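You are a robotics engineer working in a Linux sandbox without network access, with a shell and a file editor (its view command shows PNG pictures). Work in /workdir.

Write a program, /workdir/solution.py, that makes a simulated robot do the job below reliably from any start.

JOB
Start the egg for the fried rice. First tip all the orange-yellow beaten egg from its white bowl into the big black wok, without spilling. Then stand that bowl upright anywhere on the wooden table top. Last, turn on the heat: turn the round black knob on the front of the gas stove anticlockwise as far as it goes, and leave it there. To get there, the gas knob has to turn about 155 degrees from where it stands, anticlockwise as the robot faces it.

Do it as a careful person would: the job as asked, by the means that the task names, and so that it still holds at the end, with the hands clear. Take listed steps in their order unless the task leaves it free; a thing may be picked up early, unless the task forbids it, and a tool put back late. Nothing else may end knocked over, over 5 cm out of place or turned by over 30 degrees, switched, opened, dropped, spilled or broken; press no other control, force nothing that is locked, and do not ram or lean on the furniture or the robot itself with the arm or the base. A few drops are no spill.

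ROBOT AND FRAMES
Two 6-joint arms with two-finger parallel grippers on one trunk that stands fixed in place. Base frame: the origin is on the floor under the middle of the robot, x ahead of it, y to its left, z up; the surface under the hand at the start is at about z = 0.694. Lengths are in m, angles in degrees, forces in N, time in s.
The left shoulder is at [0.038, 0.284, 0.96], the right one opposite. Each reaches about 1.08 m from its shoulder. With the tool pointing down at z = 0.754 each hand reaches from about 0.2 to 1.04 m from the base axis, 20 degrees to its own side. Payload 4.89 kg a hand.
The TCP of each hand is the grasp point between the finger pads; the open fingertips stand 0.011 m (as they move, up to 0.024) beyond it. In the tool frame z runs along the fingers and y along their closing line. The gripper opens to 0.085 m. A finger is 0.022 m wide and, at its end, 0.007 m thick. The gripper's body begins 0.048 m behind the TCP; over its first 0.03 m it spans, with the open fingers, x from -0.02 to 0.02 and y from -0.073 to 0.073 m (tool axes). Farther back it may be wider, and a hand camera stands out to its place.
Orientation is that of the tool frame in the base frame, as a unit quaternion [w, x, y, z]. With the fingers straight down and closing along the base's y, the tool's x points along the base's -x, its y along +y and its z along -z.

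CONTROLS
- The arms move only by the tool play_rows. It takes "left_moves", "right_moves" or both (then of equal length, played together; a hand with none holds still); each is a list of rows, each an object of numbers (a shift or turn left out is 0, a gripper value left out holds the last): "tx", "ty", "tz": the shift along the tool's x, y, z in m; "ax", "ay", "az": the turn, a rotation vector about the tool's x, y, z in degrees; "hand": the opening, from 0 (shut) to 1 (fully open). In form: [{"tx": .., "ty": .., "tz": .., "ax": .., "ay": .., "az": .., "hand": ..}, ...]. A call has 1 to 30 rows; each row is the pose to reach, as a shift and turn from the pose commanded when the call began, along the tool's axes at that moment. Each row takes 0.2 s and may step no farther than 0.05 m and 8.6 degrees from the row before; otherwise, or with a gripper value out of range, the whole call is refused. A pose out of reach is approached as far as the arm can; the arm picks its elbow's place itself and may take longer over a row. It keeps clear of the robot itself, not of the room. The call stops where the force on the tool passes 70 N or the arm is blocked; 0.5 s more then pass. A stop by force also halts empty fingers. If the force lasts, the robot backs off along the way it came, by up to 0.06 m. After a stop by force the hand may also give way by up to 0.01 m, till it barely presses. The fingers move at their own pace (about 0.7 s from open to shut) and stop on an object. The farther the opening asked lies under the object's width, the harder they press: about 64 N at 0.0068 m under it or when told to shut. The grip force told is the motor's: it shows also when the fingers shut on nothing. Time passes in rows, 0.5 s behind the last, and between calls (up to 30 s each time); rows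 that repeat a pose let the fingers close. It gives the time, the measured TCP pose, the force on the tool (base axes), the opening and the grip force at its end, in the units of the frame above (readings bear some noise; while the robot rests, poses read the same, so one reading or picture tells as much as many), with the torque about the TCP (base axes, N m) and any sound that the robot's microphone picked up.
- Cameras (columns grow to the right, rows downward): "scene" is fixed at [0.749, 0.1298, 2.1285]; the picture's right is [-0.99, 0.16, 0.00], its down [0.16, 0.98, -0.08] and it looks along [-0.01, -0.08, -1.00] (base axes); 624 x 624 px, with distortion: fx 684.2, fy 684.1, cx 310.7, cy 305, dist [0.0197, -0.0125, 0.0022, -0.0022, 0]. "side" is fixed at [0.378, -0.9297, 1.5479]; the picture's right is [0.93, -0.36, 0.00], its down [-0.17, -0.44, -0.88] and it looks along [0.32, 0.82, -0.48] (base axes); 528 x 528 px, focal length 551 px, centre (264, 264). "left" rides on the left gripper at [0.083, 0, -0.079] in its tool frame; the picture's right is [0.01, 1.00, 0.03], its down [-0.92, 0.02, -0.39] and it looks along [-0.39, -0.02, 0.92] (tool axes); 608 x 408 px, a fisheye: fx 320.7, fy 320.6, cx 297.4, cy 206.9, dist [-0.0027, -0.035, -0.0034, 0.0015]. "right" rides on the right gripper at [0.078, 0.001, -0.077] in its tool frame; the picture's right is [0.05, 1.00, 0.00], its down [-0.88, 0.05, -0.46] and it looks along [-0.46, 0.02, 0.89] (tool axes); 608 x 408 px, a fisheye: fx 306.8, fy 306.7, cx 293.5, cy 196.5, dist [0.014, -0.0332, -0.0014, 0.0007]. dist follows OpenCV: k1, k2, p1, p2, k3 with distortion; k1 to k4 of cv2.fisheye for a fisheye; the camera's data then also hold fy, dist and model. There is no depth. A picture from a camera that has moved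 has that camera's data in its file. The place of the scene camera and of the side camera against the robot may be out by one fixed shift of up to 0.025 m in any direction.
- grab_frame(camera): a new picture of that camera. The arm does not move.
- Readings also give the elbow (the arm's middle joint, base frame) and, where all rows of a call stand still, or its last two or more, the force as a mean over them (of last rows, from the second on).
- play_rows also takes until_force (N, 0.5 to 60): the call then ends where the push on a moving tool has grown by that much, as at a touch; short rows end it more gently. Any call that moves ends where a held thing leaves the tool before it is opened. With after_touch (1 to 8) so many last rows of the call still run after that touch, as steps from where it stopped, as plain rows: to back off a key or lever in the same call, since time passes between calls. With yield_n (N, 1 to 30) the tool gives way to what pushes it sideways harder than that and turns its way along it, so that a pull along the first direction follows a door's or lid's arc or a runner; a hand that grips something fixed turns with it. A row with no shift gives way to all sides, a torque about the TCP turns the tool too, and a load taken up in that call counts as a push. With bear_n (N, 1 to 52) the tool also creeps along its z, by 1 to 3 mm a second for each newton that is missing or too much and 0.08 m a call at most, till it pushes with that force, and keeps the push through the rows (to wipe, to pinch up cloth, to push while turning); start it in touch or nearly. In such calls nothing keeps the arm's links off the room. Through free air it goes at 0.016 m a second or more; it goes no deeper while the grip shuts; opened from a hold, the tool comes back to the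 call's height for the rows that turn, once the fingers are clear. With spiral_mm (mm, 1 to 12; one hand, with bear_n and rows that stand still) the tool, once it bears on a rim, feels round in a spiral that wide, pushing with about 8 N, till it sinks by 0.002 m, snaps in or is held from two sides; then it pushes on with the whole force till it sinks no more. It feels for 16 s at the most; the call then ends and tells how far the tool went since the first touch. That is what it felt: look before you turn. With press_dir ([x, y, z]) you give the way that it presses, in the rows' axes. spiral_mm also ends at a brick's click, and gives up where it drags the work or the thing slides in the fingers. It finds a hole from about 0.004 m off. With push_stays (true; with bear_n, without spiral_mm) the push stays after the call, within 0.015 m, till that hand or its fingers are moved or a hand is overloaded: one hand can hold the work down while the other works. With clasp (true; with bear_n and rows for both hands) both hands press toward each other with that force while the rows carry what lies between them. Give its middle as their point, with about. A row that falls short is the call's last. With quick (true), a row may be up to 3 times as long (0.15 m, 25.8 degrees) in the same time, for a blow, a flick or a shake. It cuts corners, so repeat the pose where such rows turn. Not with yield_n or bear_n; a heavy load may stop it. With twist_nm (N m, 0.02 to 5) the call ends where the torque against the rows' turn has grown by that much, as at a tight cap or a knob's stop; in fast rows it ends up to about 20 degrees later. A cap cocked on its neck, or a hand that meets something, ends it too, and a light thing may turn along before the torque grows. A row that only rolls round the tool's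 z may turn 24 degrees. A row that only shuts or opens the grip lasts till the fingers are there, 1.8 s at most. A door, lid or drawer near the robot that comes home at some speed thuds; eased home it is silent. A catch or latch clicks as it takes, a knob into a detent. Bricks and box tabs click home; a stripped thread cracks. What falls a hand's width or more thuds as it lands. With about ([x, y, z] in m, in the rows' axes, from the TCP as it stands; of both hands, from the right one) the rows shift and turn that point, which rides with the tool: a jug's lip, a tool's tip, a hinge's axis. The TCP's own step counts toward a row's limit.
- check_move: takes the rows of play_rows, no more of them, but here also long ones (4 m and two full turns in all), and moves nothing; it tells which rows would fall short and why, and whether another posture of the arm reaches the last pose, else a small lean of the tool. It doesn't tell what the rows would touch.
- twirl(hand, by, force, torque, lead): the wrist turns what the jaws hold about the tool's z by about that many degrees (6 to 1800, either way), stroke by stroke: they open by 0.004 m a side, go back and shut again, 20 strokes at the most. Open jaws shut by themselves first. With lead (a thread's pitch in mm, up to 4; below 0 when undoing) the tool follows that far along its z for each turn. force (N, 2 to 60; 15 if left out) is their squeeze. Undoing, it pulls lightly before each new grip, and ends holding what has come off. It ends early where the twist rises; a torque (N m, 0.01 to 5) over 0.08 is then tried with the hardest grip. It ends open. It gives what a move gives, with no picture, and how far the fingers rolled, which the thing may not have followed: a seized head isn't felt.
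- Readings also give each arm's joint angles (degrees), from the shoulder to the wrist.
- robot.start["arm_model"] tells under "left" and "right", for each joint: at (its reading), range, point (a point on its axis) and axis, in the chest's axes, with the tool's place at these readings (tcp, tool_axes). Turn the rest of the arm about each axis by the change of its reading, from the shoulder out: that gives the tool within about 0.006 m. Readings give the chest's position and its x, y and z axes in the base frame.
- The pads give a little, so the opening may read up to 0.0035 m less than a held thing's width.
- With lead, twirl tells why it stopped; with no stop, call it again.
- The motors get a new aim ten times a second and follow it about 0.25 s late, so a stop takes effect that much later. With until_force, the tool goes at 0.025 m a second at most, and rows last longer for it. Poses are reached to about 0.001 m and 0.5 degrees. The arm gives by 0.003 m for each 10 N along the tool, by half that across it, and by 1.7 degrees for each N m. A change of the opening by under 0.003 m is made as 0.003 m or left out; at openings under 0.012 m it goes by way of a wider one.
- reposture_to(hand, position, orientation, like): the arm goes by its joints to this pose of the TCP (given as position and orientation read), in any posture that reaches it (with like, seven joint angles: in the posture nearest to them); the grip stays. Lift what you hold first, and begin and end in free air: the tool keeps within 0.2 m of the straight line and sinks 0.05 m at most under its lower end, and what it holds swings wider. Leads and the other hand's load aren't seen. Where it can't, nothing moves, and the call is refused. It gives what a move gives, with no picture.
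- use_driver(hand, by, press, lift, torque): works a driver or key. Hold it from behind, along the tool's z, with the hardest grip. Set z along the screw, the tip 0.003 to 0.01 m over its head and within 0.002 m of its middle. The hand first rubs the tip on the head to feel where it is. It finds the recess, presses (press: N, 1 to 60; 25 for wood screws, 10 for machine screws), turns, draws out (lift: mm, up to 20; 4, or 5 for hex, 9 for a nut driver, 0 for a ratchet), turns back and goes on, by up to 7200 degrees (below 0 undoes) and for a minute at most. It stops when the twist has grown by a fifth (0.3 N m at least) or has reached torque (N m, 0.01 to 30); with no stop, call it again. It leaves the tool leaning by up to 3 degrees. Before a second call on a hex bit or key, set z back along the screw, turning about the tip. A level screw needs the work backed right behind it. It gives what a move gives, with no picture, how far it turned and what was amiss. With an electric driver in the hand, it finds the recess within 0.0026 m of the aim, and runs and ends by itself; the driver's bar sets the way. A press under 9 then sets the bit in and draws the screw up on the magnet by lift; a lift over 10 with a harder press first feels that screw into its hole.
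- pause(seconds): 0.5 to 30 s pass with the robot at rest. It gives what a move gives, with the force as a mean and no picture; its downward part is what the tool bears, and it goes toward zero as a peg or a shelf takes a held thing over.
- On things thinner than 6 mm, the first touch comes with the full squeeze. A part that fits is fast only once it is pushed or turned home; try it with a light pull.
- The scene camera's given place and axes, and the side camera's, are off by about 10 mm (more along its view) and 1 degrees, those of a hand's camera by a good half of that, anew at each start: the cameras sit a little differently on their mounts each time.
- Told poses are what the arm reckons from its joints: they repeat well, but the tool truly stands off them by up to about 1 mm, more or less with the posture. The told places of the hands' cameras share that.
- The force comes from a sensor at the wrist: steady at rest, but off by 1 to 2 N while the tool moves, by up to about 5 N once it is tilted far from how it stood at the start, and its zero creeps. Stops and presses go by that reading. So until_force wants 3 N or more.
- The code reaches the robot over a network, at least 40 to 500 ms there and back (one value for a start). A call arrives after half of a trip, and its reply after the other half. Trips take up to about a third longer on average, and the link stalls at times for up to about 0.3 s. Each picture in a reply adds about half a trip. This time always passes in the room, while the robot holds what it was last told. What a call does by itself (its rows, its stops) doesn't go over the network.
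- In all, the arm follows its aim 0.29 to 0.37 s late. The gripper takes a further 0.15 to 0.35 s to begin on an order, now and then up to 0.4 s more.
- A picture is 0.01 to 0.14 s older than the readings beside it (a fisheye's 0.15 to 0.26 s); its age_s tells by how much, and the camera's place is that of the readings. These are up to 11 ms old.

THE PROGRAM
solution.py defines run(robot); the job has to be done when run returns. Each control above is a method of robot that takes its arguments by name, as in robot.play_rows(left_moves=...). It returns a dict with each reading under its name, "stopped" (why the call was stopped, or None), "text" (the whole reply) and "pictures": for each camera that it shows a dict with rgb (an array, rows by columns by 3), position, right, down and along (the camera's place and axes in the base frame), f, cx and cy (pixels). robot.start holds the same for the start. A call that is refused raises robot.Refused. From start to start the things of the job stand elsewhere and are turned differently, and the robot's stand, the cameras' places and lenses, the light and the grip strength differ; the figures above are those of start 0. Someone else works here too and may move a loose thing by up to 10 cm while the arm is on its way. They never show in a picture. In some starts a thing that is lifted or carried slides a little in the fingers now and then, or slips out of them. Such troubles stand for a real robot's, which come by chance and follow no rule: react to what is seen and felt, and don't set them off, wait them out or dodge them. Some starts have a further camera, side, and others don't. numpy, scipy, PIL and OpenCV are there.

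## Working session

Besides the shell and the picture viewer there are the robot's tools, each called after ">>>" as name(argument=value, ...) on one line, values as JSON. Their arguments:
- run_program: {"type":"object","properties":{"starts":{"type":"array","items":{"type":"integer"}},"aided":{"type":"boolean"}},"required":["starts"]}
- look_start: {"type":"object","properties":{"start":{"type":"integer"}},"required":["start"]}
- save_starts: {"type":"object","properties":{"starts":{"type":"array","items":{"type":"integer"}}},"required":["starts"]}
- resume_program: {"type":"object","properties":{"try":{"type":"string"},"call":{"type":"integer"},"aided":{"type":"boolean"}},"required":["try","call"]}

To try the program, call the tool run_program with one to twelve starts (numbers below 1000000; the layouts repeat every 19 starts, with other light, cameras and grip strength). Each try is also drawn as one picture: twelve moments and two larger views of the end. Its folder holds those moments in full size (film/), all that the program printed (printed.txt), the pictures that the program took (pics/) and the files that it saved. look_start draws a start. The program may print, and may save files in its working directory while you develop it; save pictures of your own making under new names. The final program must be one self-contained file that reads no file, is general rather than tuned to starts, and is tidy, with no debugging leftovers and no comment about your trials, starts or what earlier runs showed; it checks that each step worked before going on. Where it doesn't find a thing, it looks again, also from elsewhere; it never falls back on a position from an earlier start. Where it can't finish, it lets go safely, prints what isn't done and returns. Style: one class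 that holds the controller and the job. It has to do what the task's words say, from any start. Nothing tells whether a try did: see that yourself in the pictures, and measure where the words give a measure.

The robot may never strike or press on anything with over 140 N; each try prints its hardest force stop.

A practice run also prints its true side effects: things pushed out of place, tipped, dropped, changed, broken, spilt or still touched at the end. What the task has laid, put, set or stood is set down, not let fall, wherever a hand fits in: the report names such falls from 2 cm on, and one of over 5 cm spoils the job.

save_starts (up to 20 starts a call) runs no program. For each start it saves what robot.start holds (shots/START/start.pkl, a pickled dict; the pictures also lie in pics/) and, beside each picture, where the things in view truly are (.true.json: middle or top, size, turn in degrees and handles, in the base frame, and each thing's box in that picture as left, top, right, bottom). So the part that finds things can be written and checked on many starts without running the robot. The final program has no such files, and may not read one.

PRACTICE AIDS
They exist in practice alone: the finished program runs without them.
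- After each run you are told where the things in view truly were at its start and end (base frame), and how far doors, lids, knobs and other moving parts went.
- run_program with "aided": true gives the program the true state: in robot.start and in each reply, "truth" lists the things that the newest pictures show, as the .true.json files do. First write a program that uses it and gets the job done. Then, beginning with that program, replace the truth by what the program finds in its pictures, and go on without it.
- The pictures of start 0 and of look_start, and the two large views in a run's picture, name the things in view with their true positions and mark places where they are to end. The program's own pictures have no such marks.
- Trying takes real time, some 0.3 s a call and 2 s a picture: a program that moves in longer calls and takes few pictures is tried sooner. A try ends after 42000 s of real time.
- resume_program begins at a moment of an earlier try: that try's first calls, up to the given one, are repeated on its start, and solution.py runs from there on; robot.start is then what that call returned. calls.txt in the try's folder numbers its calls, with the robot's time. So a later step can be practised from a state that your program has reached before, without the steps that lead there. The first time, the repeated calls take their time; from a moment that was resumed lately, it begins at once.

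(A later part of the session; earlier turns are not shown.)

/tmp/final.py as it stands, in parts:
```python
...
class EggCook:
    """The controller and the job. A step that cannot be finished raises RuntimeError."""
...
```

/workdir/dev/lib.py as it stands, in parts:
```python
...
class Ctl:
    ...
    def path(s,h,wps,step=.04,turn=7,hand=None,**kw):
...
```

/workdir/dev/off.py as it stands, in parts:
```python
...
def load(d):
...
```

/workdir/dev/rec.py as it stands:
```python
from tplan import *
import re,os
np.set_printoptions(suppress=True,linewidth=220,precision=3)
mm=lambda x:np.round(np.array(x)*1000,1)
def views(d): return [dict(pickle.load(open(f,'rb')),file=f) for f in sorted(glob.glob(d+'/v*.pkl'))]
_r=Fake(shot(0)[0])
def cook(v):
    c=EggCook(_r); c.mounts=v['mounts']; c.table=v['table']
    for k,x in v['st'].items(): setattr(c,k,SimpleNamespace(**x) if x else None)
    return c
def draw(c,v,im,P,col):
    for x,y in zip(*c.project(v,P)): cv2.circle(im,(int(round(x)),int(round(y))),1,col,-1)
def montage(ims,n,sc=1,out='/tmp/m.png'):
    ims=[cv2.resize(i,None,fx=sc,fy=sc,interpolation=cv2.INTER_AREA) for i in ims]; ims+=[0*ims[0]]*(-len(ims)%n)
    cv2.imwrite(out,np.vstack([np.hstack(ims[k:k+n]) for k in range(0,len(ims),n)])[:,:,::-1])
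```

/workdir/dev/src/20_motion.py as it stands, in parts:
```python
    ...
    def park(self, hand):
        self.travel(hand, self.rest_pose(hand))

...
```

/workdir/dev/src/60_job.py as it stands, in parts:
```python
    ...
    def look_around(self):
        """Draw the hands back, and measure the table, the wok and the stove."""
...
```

View /tmp/m.png

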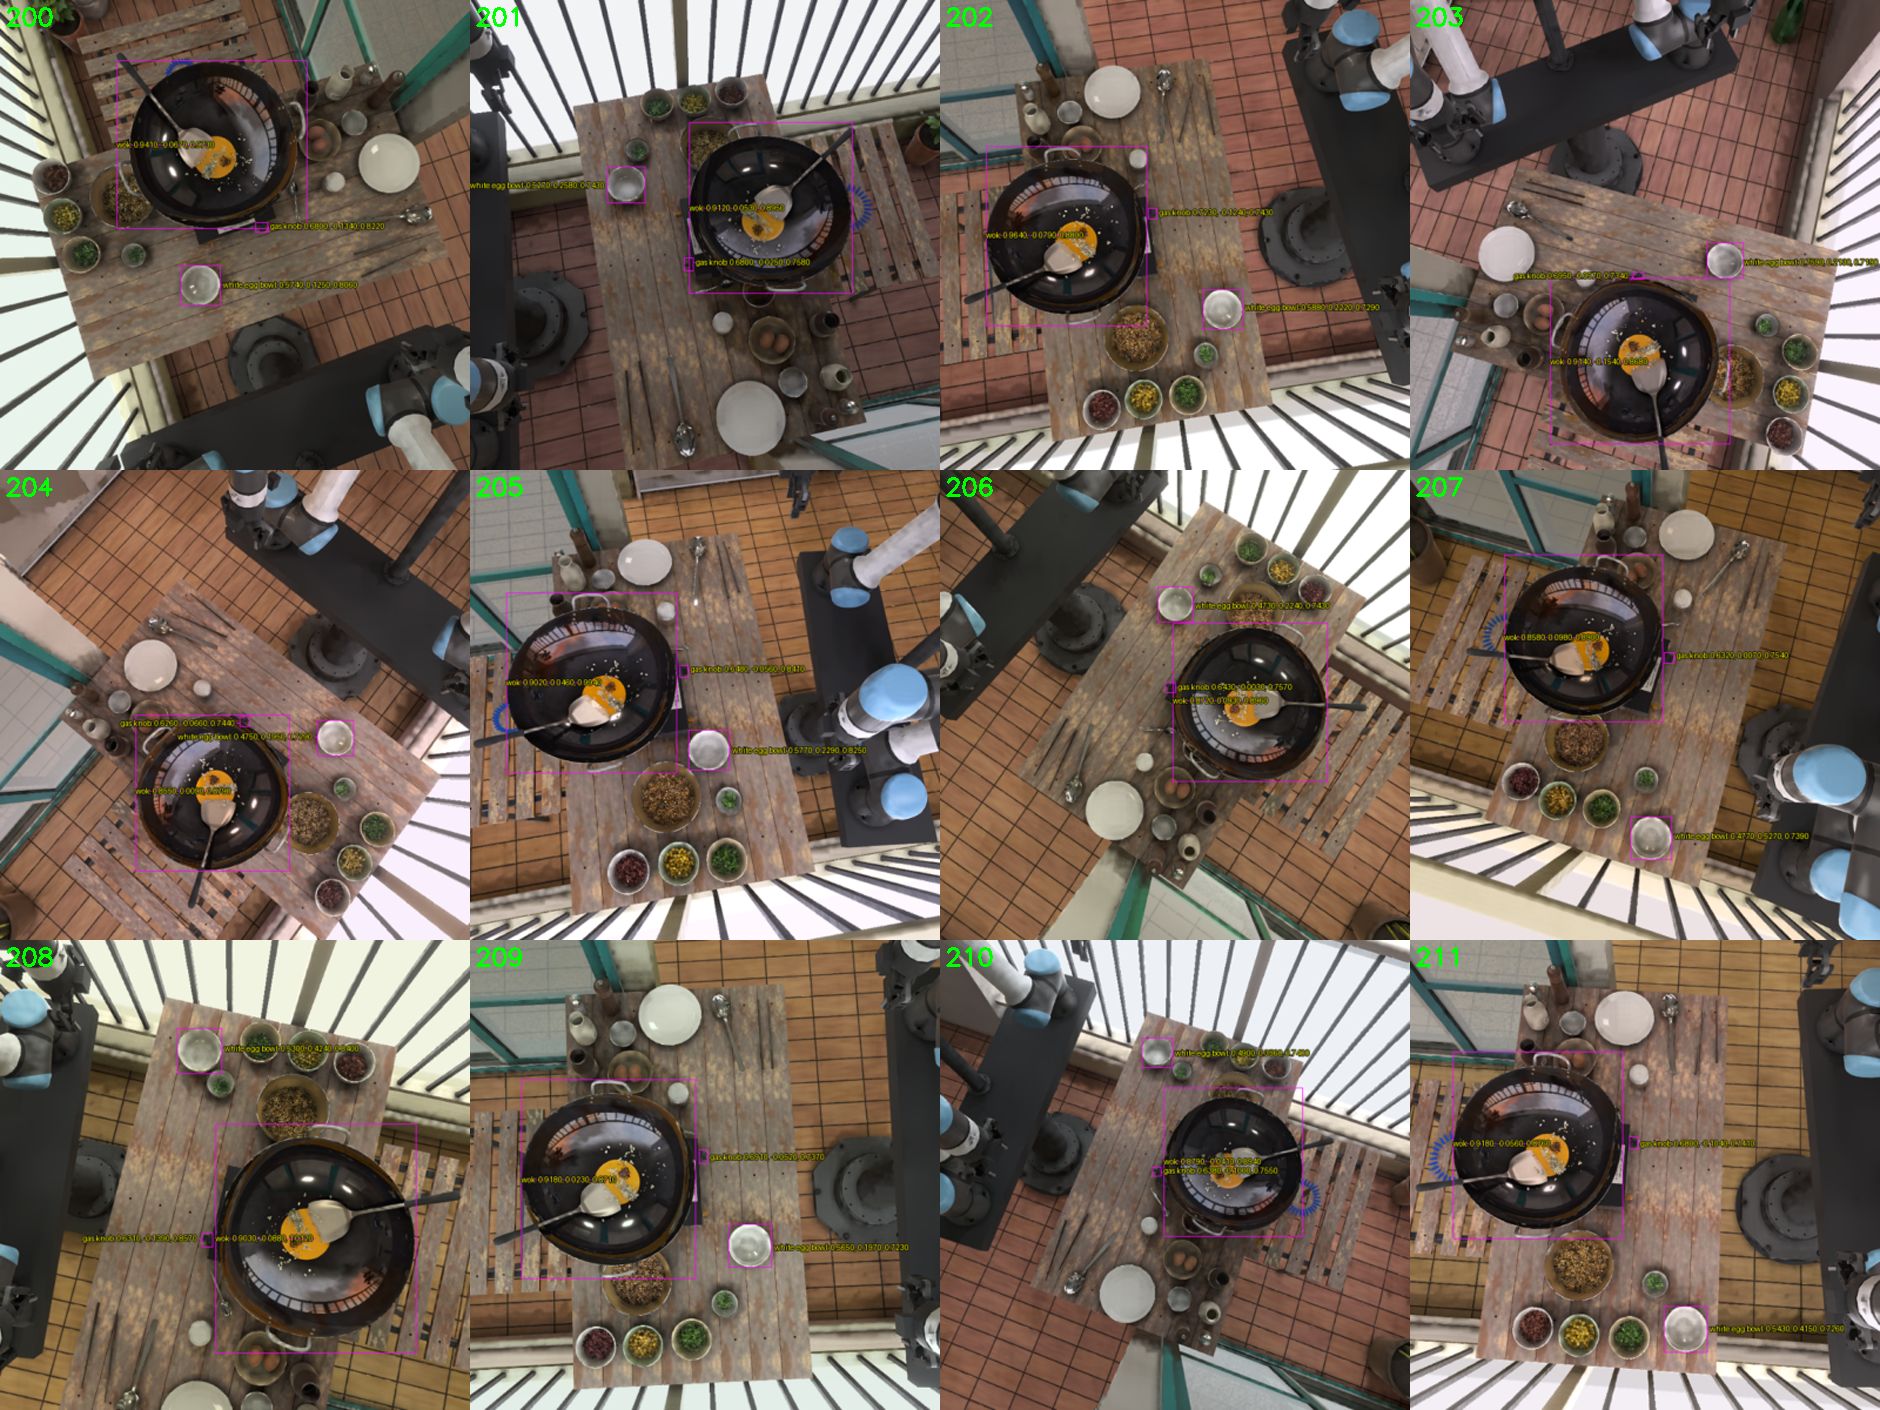

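```bash
cd /workdir/dev && python - <<'E'
import glob,cv2,numpy as np
rows=[]
for s in (211,201,202,209):
    d=f'../runs/018_start{s}'; F=sorted(glob.glob(d+'/film/*.png')); P=sorted(glob.glob(d+'/pics/*_right.png'))
    row=[]
    for f in (F[9],F[10],F[11],P[-4],P[-1]):
        im=cv2.imread(f); im=cv2.resize(im,(int(im.shape[1]*310/im.shape[0]),310),interpolation=cv2.INTER_AREA); cv2.putText(im,f'{s} '+f.split('/')[-1][:-4],(4,18),0,.55,(0,255,0),2); row.append(im)
    rows.append(np.hstack(row))
w=min(r.shape[1] for r in rows); cv2.imwrite('/tmp/m.png',np.vstack([r[:,:w] for r in rows]))
E
```

```text
(no output)
```

View /tmp/m.png

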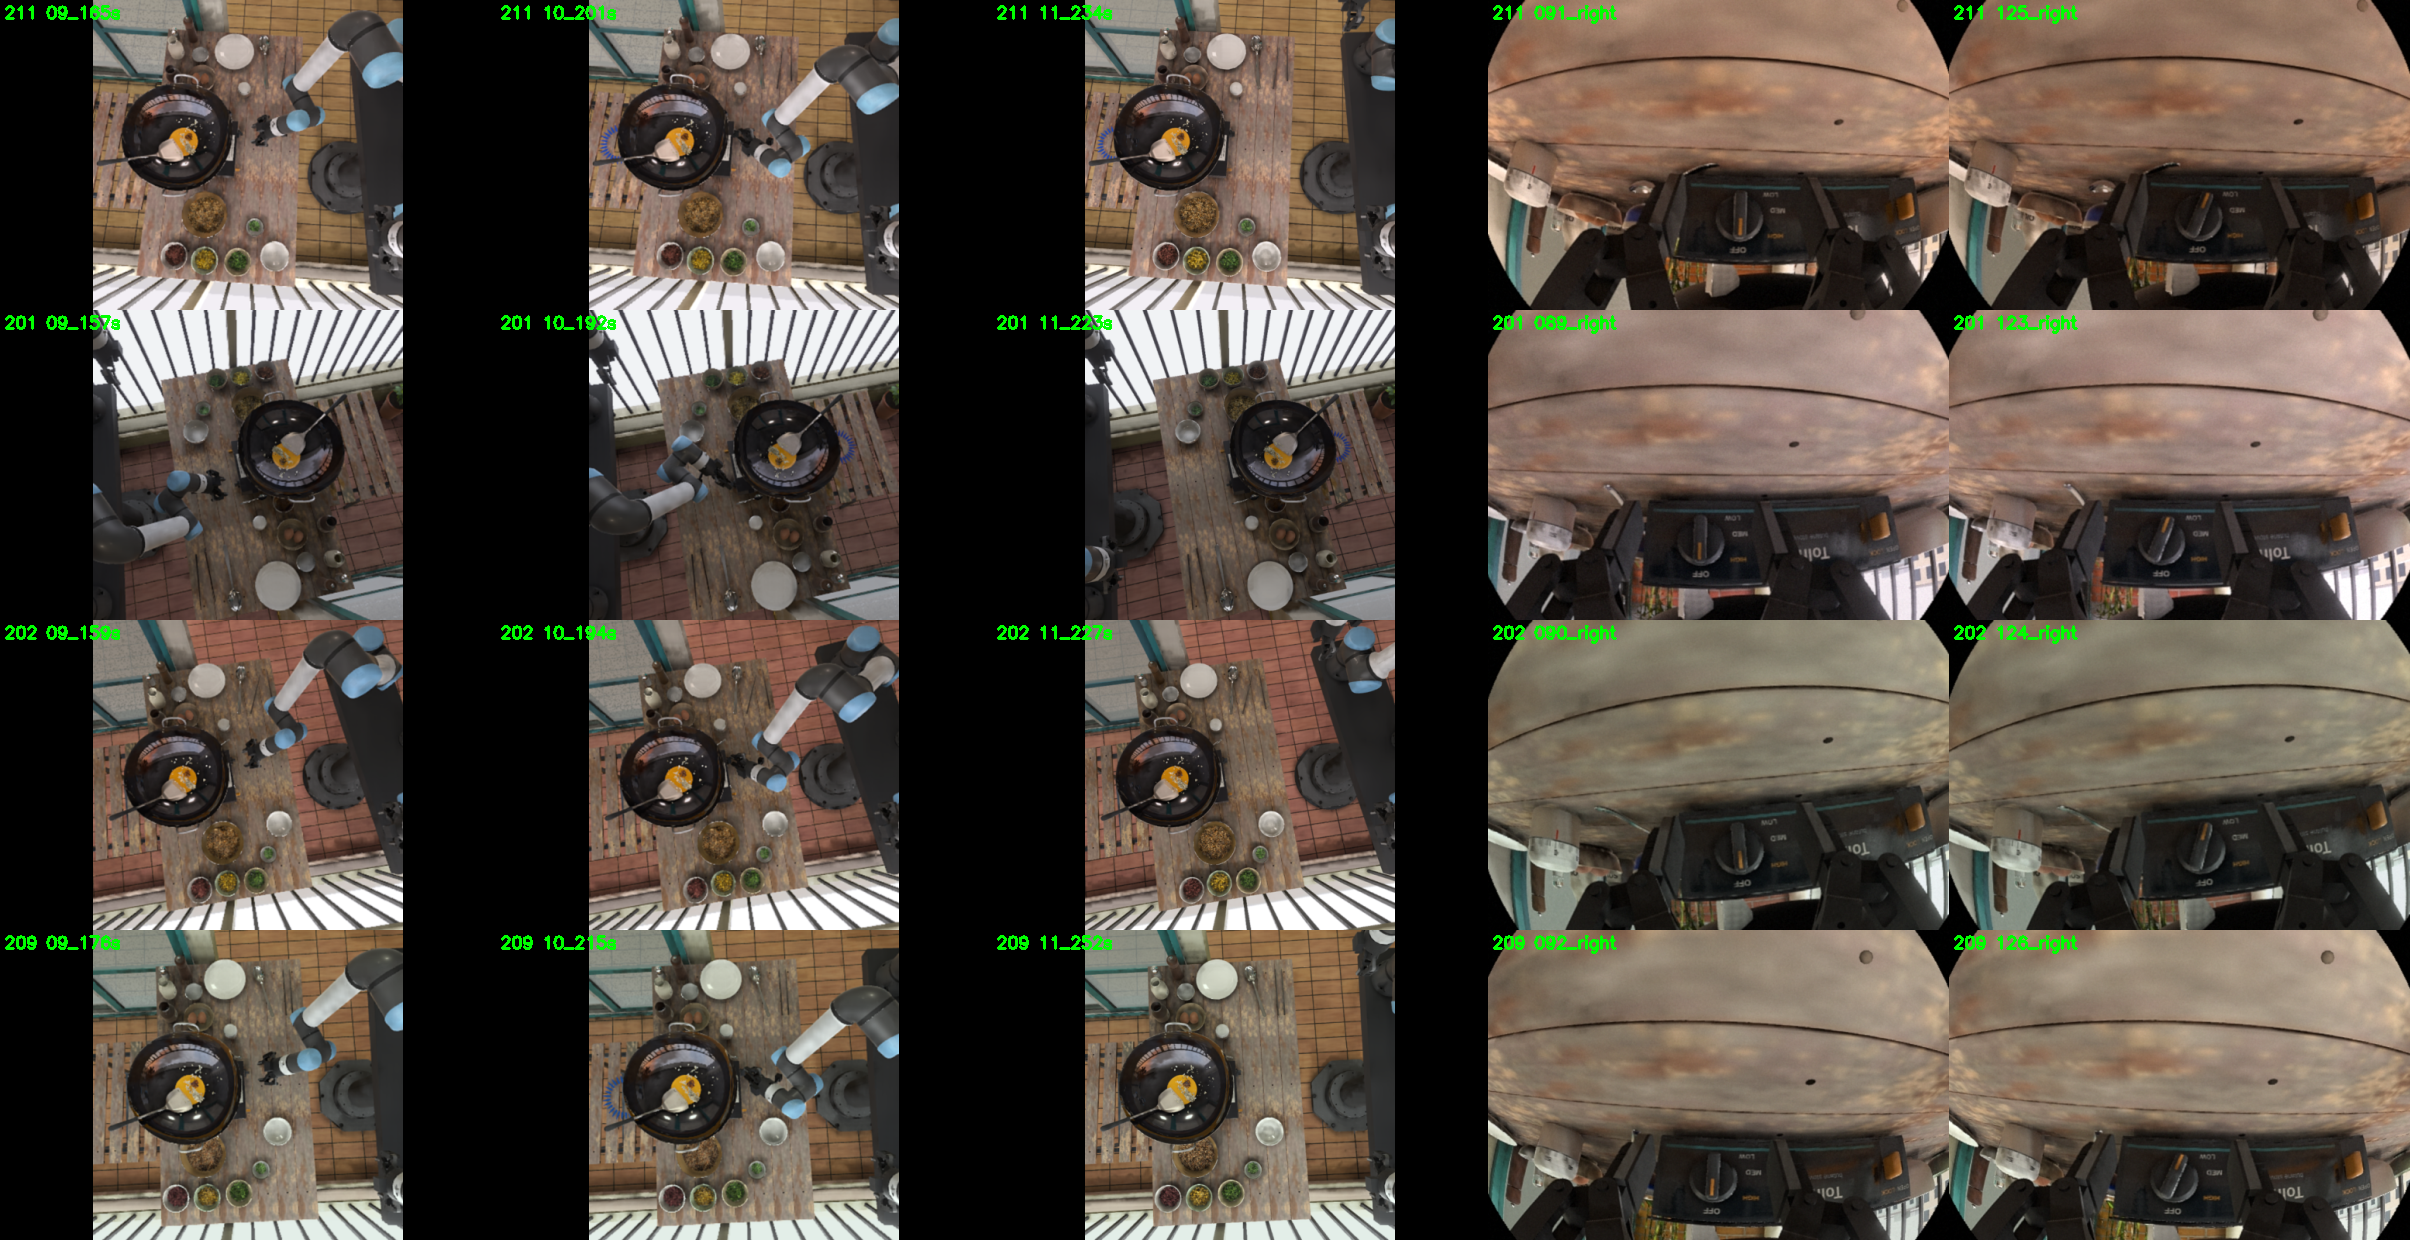

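```bash
cd /workdir/dev && cat > blue.py <<'E'
import glob,cv2,numpy as np,os,sys
def blue(f):
    im=cv2.imread(f); h=cv2.cvtColor(im,cv2.COLOR_BGR2HSV); return int(((h[...,0]>108)&(h[...,0]<128)&(h[...,1]>95)&(h[...,2]>60)).sum())
for d in sys.argv[1:]:
    F=sorted(glob.glob(d+'/film/*.png')); s=int(d.split('start')[-1]); a=''
    if os.path.exists(d+'/log.txt'): a=[(l.split()[0],l.split()[-1]) for l in open(d+'/log.txt') if 'fit_pointer' in l][-3:]
    print(d[8:],'L',s%19,[(f.split('_')[-1][:-5],blue(f)) for f in F[-3:]],a)
E
python blue.py ../runs/01[45678]_* | tr -d "'" | sort -k3,3n; python - <<'E'
import pickle,glob
v=pickle.load(open(sorted(glob.glob('/workdir/runs/016_start101/v*.pkl'))[-1],'rb')); print(v['truth']['gas knob'])
E
```

```text
018_start209 L 0 [(176, 0), (215, 195), (252, 0)] 
014_start1 L 1 [(168, 0), (199, 212), (228, 49)] [(175.8, 44.6), (200.3, 135.0), (224.3, 160.0)]
018_start210 L 1 [(169, 0), (203, 379), (242, 192)] 
014_start21 L 2 [(165, 0), (196, 0), (223, 0)] [(172.3, 43.7), (196.7, 134.9), (218.8, 160.0)]
015_start2 L 2 [(185, 0), (224, 0), (260, 0)] [(203.8, 44.5), (232.4, 135.3), (255.1, 160.0)]
016_start2 L 2 [(183, 0), (220, 0), (257, 0)] [(200.9, 44.6), (228.5, 135.6), (251.7, 160.0)]
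017_start116 L 2 [(205, 0), (256, 209), (290, 145)] [(236.9, 44.5), (262.6, 134.8), (285.4, 160.0)]
018_start211 L 2 [(165, 0), (201, 215), (234, 175)] 
014_start22 L 3 [(156, 0), (177, 0), (213, 0)] [(163.1, 44.3), (188.6, 134.0), (209.2, 160.0)]
015_start22 L 3 [(163, 0), (196, 0), (232, 0)] [(182.6, 44.7), (207.9, 135.2), (228.7, 160.0)]
015_start3 L 3 [(173, 0), (210, 225), (244, 191)] [(192.8, 44.8), (217.8, 135.6), (239.3, 160.0)]
014_start4 L 4 [(141, 0), (168, 0), (179, 0)] []
015_start4 L 4 [(169, 0), (188, 315), (224, 169)] [(176.5, 44.6), (200.6, 134.7), (220.2, 160.0)]
017_start118 L 4 [(165, 0), (202, 0), (235, 0)] [(185.4, 44.7), (209.2, 134.7), (230.4, 160.0)]
016_start100 L 5 [(178, 0), (217, 0), (251, 0)] [(200.1, 45.1), (224.5, 135.3), (246.5, 160.0)]
014_start6 L 6 [(170, 0), (190, 400), (217, 325)] [(167.4, 44.0), (191.2, 134.7), (212.6, 160.0)]
015_start6 L 6 [(169, 0), (205, 390), (238, 330)] [(188.5, 44.5), (212.9, 135.4), (234.1, 160.0)]
016_start101 L 6 [(171, 0), (205, 302), (235, 239)] [(184.9, 44.6), (210.4, 135.1), (231.4, 160.0)]
017_start120 L 6 [(181, 0), (230, 0), (268, 0)] [(218.8, 44.8), (242.8, 135.0), (263.7, 160.0)]
014_start7 L 7 [(206, 0), (261, 245), (291, 186)] [(244.6, 66.3), (266.3, 134.7), (287.1, 159.6)]
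016_start102 L 7 [(160, 0), (191, 37), (222, 2)] [(174.6, 44.4), (198.0, 135.2), (218.3, 160.0)]
015_start8 L 8 [(200, 0), (238, 93), (277, 66)] [(218.9, 45.0), (247.4, 135.2), (272.1, 160.0)]
016_start103 L 8 [(176, 0), (208, 127), (240, 105)] [(189.3, 44.7), (214.1, 134.9), (235.3, 160.0)]
014_start28 L 9 [(157, 1), (185, 321), (217, 235)] [(164.3, 44.5), (189.1, 135.1), (212.4, 160.0)]
015_start9 L 9 [(186, 4), (222, 22), (259, 1)] [(204.0, 44.4), (230.4, 135.0), (253.9, 160.0)]
016_start104 L 9 [(157, 0), (193, 312), (224, 231)] [(177.1, 45.5), (200.2, 134.5), (220.3, 160.0)]
017_start123 L 9 [(160, 0), (195, 0), (227, 0)] [(179.1, 44.5), (202.1, 135.7), (222.4, 160.0)]
015_start10 L 10 [(166, 0), (199, 0), (233, 0)] [(182.8, 45.0), (207.3, 134.9), (228.6, 160.0)]
016_start105 L 10 [(165, 0), (195, 301), (228, 233)] [(179.6, 44.6), (203.1, 134.9), (224.1, 160.0)]
017_start124 L 10 [(161, 0), (196, 0), (229, 0)] [(180.0, 44.8), (204.5, 134.9), (224.8, 160.0)]
018_start200 L 10 [(156, 0), (187, 213), (225, 107)] 
015_start11 L 11 [(202, 0), (255, 207), (290, 156)] [(236.9, 45.0), (262.1, 134.8), (285.5, 160.0)]
016_start106 L 11 [(170, 0), (202, 232), (234, 194)] [(183.8, 45.1), (207.5, 135.4), (229.9, 160.0)]
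017_start125 L 11 [(197, 0), (248, 191), (280, 0)] [(227.1, 44.7), (253.6, 134.6), (275.5, 160.0)]
018_start201 L 11 [(157, 0), (192, 199), (223, 175)] 
014_start12 L 12 [(164, 0), (196, 146), (234, 83)] [(172.1, 44.4), (197.4, 134.7), (230.1, 160.0)]
015_start12 L 12 [(171, 0), (204, 145), (237, 108)] [(187.7, 44.9), (211.3, 135.3), (233.0, 160.0)]
016_start107 L 12 [(167, 0), (200, 246), (230, 184)] [(181.3, 44.3), (205.1, 135.7), (225.6, 160.0)]
017_start126 L 12 [(223, 0), (266, 0), (323, 213)] [(267.1, 44.5), (294.4, 134.7), (318.3, 160.0)]
018_start202 L 12 [(159, 0), (194, 0), (227, 0)] 
014_start13 L 13 [(160, 0), (192, 290), (219, 242)] [(168.2, 44.7), (192.9, 134.9), (214.3, 159.8)]
015_start13 L 13 [(165, 0), (198, 286), (232, 235)] [(181.7, 45.3), (205.9, 135.1), (227.3, 160.0)]
016_start108 L 13 [(186, 0), (220, 105), (250, 81)] [(204.0, 89.9), (223.9, 134.9), (245.2, 160.0)]
017_start127 L 13 [(212, 0), (267, 239), (300, 194)] [(250.5, 44.9), (275.0, 136.1), (295.9, 160.0)]
018_start203 L 13 [(182, 0), (217, 0), (242, 0)] 
014_start14 L 14 [(160, 0), (195, 280), (231, 212)] [(178.2, 44.6), (203.3, 135.0), (227.0, 160.0)]
016_start109 L 14 [(182, 0), (229, 239), (267, 196)] [(211.0, 44.9), (237.8, 134.8), (261.9, 160.0)]
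017_start128 L 14 [(205, 0), (242, 0), (298, 0)] [(245.4, 44.9), (271.4, 135.2), (294.0, 160.0)]
018_start204 L 14 [(155, 0), (190, 0), (221, 0)] 
016_start110 L 15 [(181, 0), (217, 200), (253, 164)] [(200.1, 44.8), (225.6, 135.0), (248.1, 160.0)]
018_start205 L 15 [(180, 0), (221, 206), (258, 162)] 
014_start16 L 16 [(165, 0), (196, 299), (232, 233)] [(172.8, 43.9), (197.6, 134.7), (227.2, 160.0)]
018_start206 L 16 [(164, 0), (201, 271), (236, 0)] 
018_start207 L 17 [(173, 0), (210, 146), (245, 99)] 
014_start18 L 18 [(105, 0), (117, 0), (123, 0)] []
015_start18 L 18 [(189, 0), (228, 194), (264, 154)] [(210.3, 44.6), (236.1, 134.5), (259.3, 160.0)]
017_start132 L 18 [(189, 0), (236, 176), (268, 135)] [(218.0, 44.8), (241.3, 135.2), (264.5, 160.0)]
018_start208 L 18 [(168, 0), (204, 0), (236, 0)] 
{'name': 'gas knob', 'centre': [0.66, -0.137, 0.769], 'handles': [[0.652, -0.137, 0.769]], 'moves': 'turns', 'axis': [-1.0, 0.05, 0.0], 'pivot': [0.669, -0.138, 0.769], 'now': 160.0, 'shut_open': [0.0, 160.0]}
```

```bash
cd /workdir && cp solution.py dev/final_v1.py && cat > solution.py <<'E'
def run(robot):
    for _ in range(8):
        robot.pause(seconds=30)
E
```

```text
(no output)
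```

>>> run_program(starts=[209,202,206,208], aided=true)

```text
start 209: the program ran to its end; ended at 247 s after 8 calls; force stops 0; side effects: none; picture: runs/019_start209/film.png
truly, at the start (base frame, m): white egg bowl middle [0.565, 0.097, 0.723], turned 32.0 degrees; wok middle [0.918, 0.023, 0.871], turned -88.0 degrees; gas knob middle [0.69, -0.05, 0.737], turned to 0.0 degrees (shut 0.0, open 160.0)
truly, at the end (base frame, m): white egg bowl middle [0.565, 0.097, 0.723], turned 32.0 degrees; wok middle [0.918, 0.023, 0.871], turned -88.0 degrees; gas knob middle [0.69, -0.05, 0.737], turned to 0.0 degrees (shut 0.0, open 160.0)
truly, parts that move: gas knob turns from 0 (shut) to 160 (open) degrees: 0 at the start, 0 to 0 on the way, 0 at the end

start 202: the program ran to its end; ended at 245 s after 8 calls; force stops 0; side effects: none; picture: runs/019_start202/film.png
truly, at the start (base frame, m): white egg bowl middle [0.542, 0.243, 0.729], turned -34.0 degrees; wok middle [0.964, -0.079, 0.88], turned -96.0 degrees; gas knob middle [0.723, -0.123, 0.743], turned to 0.0 degrees (shut 0.0, open 160.0)
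truly, at the end (base frame, m): white egg bowl middle [0.542, 0.243, 0.729], turned -34.0 degrees; wok middle [0.964, -0.079, 0.88], turned -96.0 degrees; gas knob middle [0.723, -0.123, 0.743], turned to 0.0 degrees (shut 0.0, open 160.0)
truly, parts that move: gas knob turns from 0 (shut) to 160 (open) degrees: 0 at the start, 0 to 0 on the way, 0 at the end

start 206: the program ran to its end; ended at 245 s after 8 calls; force stops 0; side effects: none; picture: runs/019_start206/film.png
truly, at the start (base frame, m): white egg bowl middle [0.466, 0.212, 0.743], turned 54.0 degrees; wok middle [0.873, 0.092, 0.896], turned -83.0 degrees; gas knob middle [0.644, -0.004, 0.757], turned to 0.0 degrees (shut 0.0, open 160.0)
truly, at the end (base frame, m): white egg bowl middle [0.466, 0.212, 0.743], turned 54.0 degrees; wok middle [0.873, 0.092, 0.896], turned -83.0 degrees; gas knob middle [0.644, -0.004, 0.757], turned to 0.0 degrees (shut 0.0, open 160.0)
truly, parts that move: gas knob turns from 0 (shut) to 160 (open) degrees: 0 at the start, 0 to 0 on the way, 0 at the end

start 208: the program ran to its end; ended at 245 s after 8 calls; force stops 0; side effects: none; picture: runs/019_start208/film.png
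truly, at the start (base frame, m): white egg bowl middle [0.439, 0.447, 0.84], turned -95.0 degrees; wok middle [0.904, -0.087, 1.012], turned -96.0 degrees; gas knob middle [0.631, -0.138, 0.857], turned to 0.0 degrees (shut 0.0, open 160.0)
truly, at the end (base frame, m): white egg bowl middle [0.439, 0.447, 0.84], turned -95.0 degrees; wok middle [0.904, -0.087, 1.012], turned -96.0 degrees; gas knob middle [0.631, -0.138, 0.857], turned to 0.0 degrees (shut 0.0, open 160.0)
truly, parts that move: gas knob turns from 0 (shut) to 160 (open) degrees: 0 at the start, 0 to 0 on the way, 0 at the end
```

```bash
cd /workdir && cp dev/final_v1.py solution.py && cmp solution.py runs/018_start200/solution.py && echo restored
```

```text
restored
```

```bash
cd /workdir && cp dev/final_v1.py solution.py && cat >> solution.py <<'E'
def run(robot):
    c = EggCook(robot); c.look_around(); c.park("left")
    for _ in range(7):
        robot.pause(seconds=30)
E
```

```text
(no output)
```

>>> run_program(starts=[209,202,206,208], aided=true)

```text
start 209: the program ran to its end; ended at 243 s after 20 calls; force stops 0; side effects: none; picture: runs/020_start209/film.png
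truly, at the start (base frame, m): white egg bowl middle [0.565, 0.097, 0.723], turned 32.0 degrees; wok middle [0.918, 0.023, 0.871], turned -88.0 degrees; gas knob middle [0.69, -0.05, 0.737], turned to 0.0 degrees (shut 0.0, open 160.0)
truly, at the end (base frame, m): white egg bowl middle [0.565, 0.097, 0.723], turned 32.0 degrees; wok middle [0.918, 0.023, 0.871], turned -88.0 degrees; gas knob middle [0.69, -0.05, 0.737], turned to 0.0 degrees (shut 0.0, open 160.0)
truly, parts that move: gas knob turns from 0 (shut) to 160 (open) degrees: 0 at the start, 0 to 0 on the way, 0 at the end; cartridge bay lid turns from 0 (shut) to 105 (open) degrees: -0 at the start, -0 to -0 on the way, -0 at the end; cartridge lock slider slides from 0 (shut) to 22 (open) mm: 21.8 at the start, 21.8 to 21.8 on the way, 21.8 at the end; dial turns from 0 (shut) to 355 (open) degrees: 0 at the start, 0 to 0 on the way, 0 at the end

start 202: the program ran to its end; ended at 238 s after 20 calls; force stops 0; side effects: none; picture: runs/020_start202/film.png
truly, at the start (base frame, m): white egg bowl middle [0.542, 0.243, 0.729], turned -34.0 degrees; wok middle [0.964, -0.079, 0.88], turned -96.0 degrees; gas knob middle [0.723, -0.123, 0.743], turned to 0.0 degrees (shut 0.0, open 160.0)
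truly, at the end (base frame, m): white egg bowl middle [0.542, 0.243, 0.729], turned -34.0 degrees; wok middle [0.964, -0.079, 0.88], turned -96.0 degrees; gas knob middle [0.723, -0.123, 0.743], turned to 0.0 degrees (shut 0.0, open 160.0)
truly, parts that move: gas knob turns from 0 (shut) to 160 (open) degrees: 0 at the start, 0 to 0 on the way, 0 at the end; cartridge bay lid turns from 0 (shut) to 105 (open) degrees: -0 at the start, -0 to -0 on the way, -0 at the end; cartridge lock slider slides from 0 (shut) to 23 (open) mm: 22.2 at the start, 22.2 to 22.2 on the way, 22.2 at the end; dial turns from 0 (shut) to 355 (open) degrees: 0 at the start, 0 to 0 on the way, 0 at the end

start 206: the program ran to its end; ended at 239 s after 20 calls; force stops 0; side effects: none; picture: runs/020_start206/film.png
truly, at the start (base frame, m): white egg bowl middle [0.466, 0.212, 0.743], turned 54.0 degrees; wok middle [0.873, 0.092, 0.896], turned -83.0 degrees; gas knob middle [0.644, -0.004, 0.757], turned to 0.0 degrees (shut 0.0, open 160.0)
truly, at the end (base frame, m): white egg bowl middle [0.466, 0.212, 0.743], turned 54.0 degrees; wok middle [0.873, 0.092, 0.896], turned -83.0 degrees; gas knob middle [0.644, -0.004, 0.757], turned to 0.0 degrees (shut 0.0, open 160.0)
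truly, parts that move: gas knob turns from 0 (shut) to 160 (open) degrees: 0 at the start, 0 to 0 on the way, 0 at the end; cartridge bay lid turns from 0 (shut) to 105 (open) degrees: -0 at the start, -0 to -0 on the way, -0 at the end; cartridge lock slider slides from 0 (shut) to 23 (open) mm: 22.4 at the start, 22.4 to 22.4 on the way, 22.4 at the end

start 208: the program ran to its end; ended at 239 s after 20 calls; force stops 0; side effects: none; picture: runs/020_start208/film.png
truly, at the start (base frame, m): white egg bowl middle [0.439, 0.447, 0.84], turned -95.0 degrees; wok middle [0.904, -0.087, 1.012], turned -96.0 degrees; gas knob middle [0.631, -0.138, 0.857], turned to 0.0 degrees (shut 0.0, open 160.0)
truly, at the end (base frame, m): white egg bowl middle [0.439, 0.447, 0.84], turned -95.0 degrees; wok middle [0.904, -0.087, 1.012], turned -96.0 degrees; gas knob middle [0.631, -0.138, 0.857], turned to 0.0 degrees (shut 0.0, open 160.0)
truly, parts that move: gas knob turns from 0 (shut) to 160 (open) degrees: 0 at the start, 0 to 0 on the way, 0 at the end; cartridge bay lid turns from 0 (shut) to 105 (open) degrees: -0 at the start, -0 to -0 on the way, -0 at the end; cartridge lock slider slides from 0 (shut) to 26 (open) mm: 24.6 at the start, 24.6 to 24.6 on the way, 24.6 at the end
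```

```bash
cd /workdir && cp dev/final_v1.py solution.py && cmp solution.py runs/018_start200/solution.py && echo restored
```

```text
restored
```

```bash
cd /workdir && python - <<'E'
import pickle,glob
v=pickle.load(open(sorted(glob.glob('/workdir/runs/016_start101/v*.pkl'))[-1],'rb')); print(list(v['truth']))
E
awk '{printf "%s:%s:%s ",$1,$2,substr($4,1,5)}' runs/018_start202/calls.txt; cat > solution.py <<'E'
def run(robot):
    robot.pause(seconds=0.5)
E
```

```text
['white egg bowl', 'wok', 'gas knob', 'cartridge bay lid', 'cartridge lock slider', 'steel rice bowl', 'brown dish', 'teaspoon', 'gas stove', 'beige prep bowl', 'wooden table', 'green prep bowl', 'white prep bowl', 'gas cartridge', 'wok spatula', 'blue paste bowl', 'dial', 'kitchen timer', 'egg', 'beige egg dish', 'soy sauce pourer', 'chopstick']
1:1.9:play_ 2:3.9:play_ 3:4.0:grab_ 4:8.4:play_ 5:9.5:pause 6:9.6:grab_ 7:13.6:play_ 8:14.7:pause 9:14.8:grab_ 10:17.7:play_ 11:18.8:pause 12:18.9:grab_ 13:24.4:play_ 14:25.5:pause 15:25.6:grab_ 16:25.7:grab_ 17:25.9:grab_ 18:28.6:play_ 19:29.7:pause 20:29.8:grab_ 21:32.3:play_ 22:33.4:pause 23:33.5:grab_ 24:37.2:play_ 25:38.3:pause 26:38.4:grab_ 27:39.7:grab_ 28:42.4:play_ 29:43.5:pause 30:43.6:grab_ 31:47.4:play_ 32:49.5:play_ 33:52.5:play_ 34:52.6:grab_ 35:58.3:play_ 36:63.0:play_ 37:65.8:play_ 38:66.9:pause 39:72.9:play_ 40:78.8:play_ 41:81.4:pause 42:87.9:play_ 43:93.5:pause 44:100.2:play_ 45:107.0:play_ 46:113.2:play_ 47:116.8:pause 48:123.7:play_ 49:126.5:play_ 50:129.2:play_ 51:131.2:play_ 52:133.5:play_ 53:136.0:play_ 54:137.1:pause 55:137.2:grab_ 56:137.3:grab_ 57:140.8:play_ 58:140.8:grab_ 59:144.0:play_ 60:145.1:pause 61:145.2:grab_ 62:149.3:play_ 63:150.4:pause 64:150.5:grab_ 65:153.5:play_ 66:154.6:pause 67:154.7:grab_ 68:159.1:play_ 69:160.2:pause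 70:160.3:grab_ 71:161.8:play_ 72:164.3:play_ 73:166.2:play_ 74:170.6:play_ 75:172.3:play_ 76:174.2:play_ 77:176.7:play_ 78:177.8:pause 79:177.9:grab_ 80:180.4:play_ 81:182.9:play_ 82:185.0:play_ 83:189.6:play_ 84:194.1:play_ 85:196.9:play_ 86:198.8:play_ 87:201.3:play_ 88:202.4:pause 89:202.5:grab_ 90:204.9:play_ 91:207.5:play_ 92:209.6:play_ 93:211.8:play_ 94:216.5:play_ 95:218.2:play_ 96:220.2:play_ 97:222.1:play_ 98:223.1:pause 99:223.2:grab_ 100:227.3:play_ 
```

```bash
cd /workdir && cp dev/final_v1.py solution.py && cd dev && cat > sl.py <<'E'
from rec import *
for d in sys.argv[1:]:
    out=[];last=None
    for v in views(d):
        s=v['truth'].get('cartridge lock slider')
        if s and s['now']!=last: out.append('%d %s:%s'%(v['t'],v['tag'].split('/')[0][:7],s['now'])); last=s['now']
    print(d[8:],' | '.join(out))
E
python sl.py ../runs/015_start{2,22,10,4} ../runs/016_start{109,100} ../runs/017_start{118,120,123,124,125,128} ../runs/014_start{4,21}
```

```text
015_start2 10 survey_:0.0208 | 120 pour_eg:0.0203 | 203 start:0.02 | 232 start:0.0195 | 255 start:0.0192
015_start22 9 survey_:0.0218 | 108 pour_eg:0.0214 | 182 start:0.0212 | 207 start:0.0209 | 228 start:0.0206
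015_start10 9 survey_:0.0242 | 111 pour_eg:0.0236 | 182 start:0.0234 | 207 start:0.0232 | 228 start:0.0231
015_start4 8 survey_:0.0253 | 106 pour_eg:0.0248 | 130 stand_b:0.0247 | 137 check_b:0.0246 | 200 start:0.0245 | 220 start:0.0244
016_start109 10 survey_:0.0222 | 125 pour_eg:0.0219 | 211 start:0.0218 | 237 start:0.0215 | 261 start:0.0213
016_start100 9 survey_:0.0224 | 119 pour_eg:0.022 | 200 start:0.0219 | 246 start:0.0218
017_start118 9 survey_:0.0247 | 119 pour_eg:0.0244 | 185 start:0.0242 | 209 start:0.024 | 230 start:0.0238
017_start120 9 survey_:0.0215 | 146 pour_eg:0.021 | 218 start:0.0206 | 242 start:0.0202 | 263 start:0.02
017_start123 9 survey_:0.0203 | 116 pour_eg:0.0198 | 179 start:0.0195 | 202 start:0.0192 | 222 start:0.0191
017_start124 8 survey_:0.0233 | 117 pour_eg:0.0227 | 180 start:0.0225 | 204 start:0.022 | 224 start:0.0217
017_start125 9 survey_:0.0222 | 159 pour_eg:0.022 | 227 start:0.0218 | 253 start:0.0216 | 275 start:0.0215
017_start128 9 survey_:0.0217 | 153 pour_eg:0.0214 | 245 start:0.0212 | 271 start:0.0209 | 294 start:0.0206
014_start4 8 survey_:0.0253 | 88 pour_eg:0.025
014_start21 9 survey_:0.0223 | 95 pour_eg:0.0217 | 105 pour_eg:0.0215 | 113 stand_b:0.0213 | 129 check_b:0.0212 | 172 start:0.0209 | 196 start:0.0207 | 218 start:0.0204
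```

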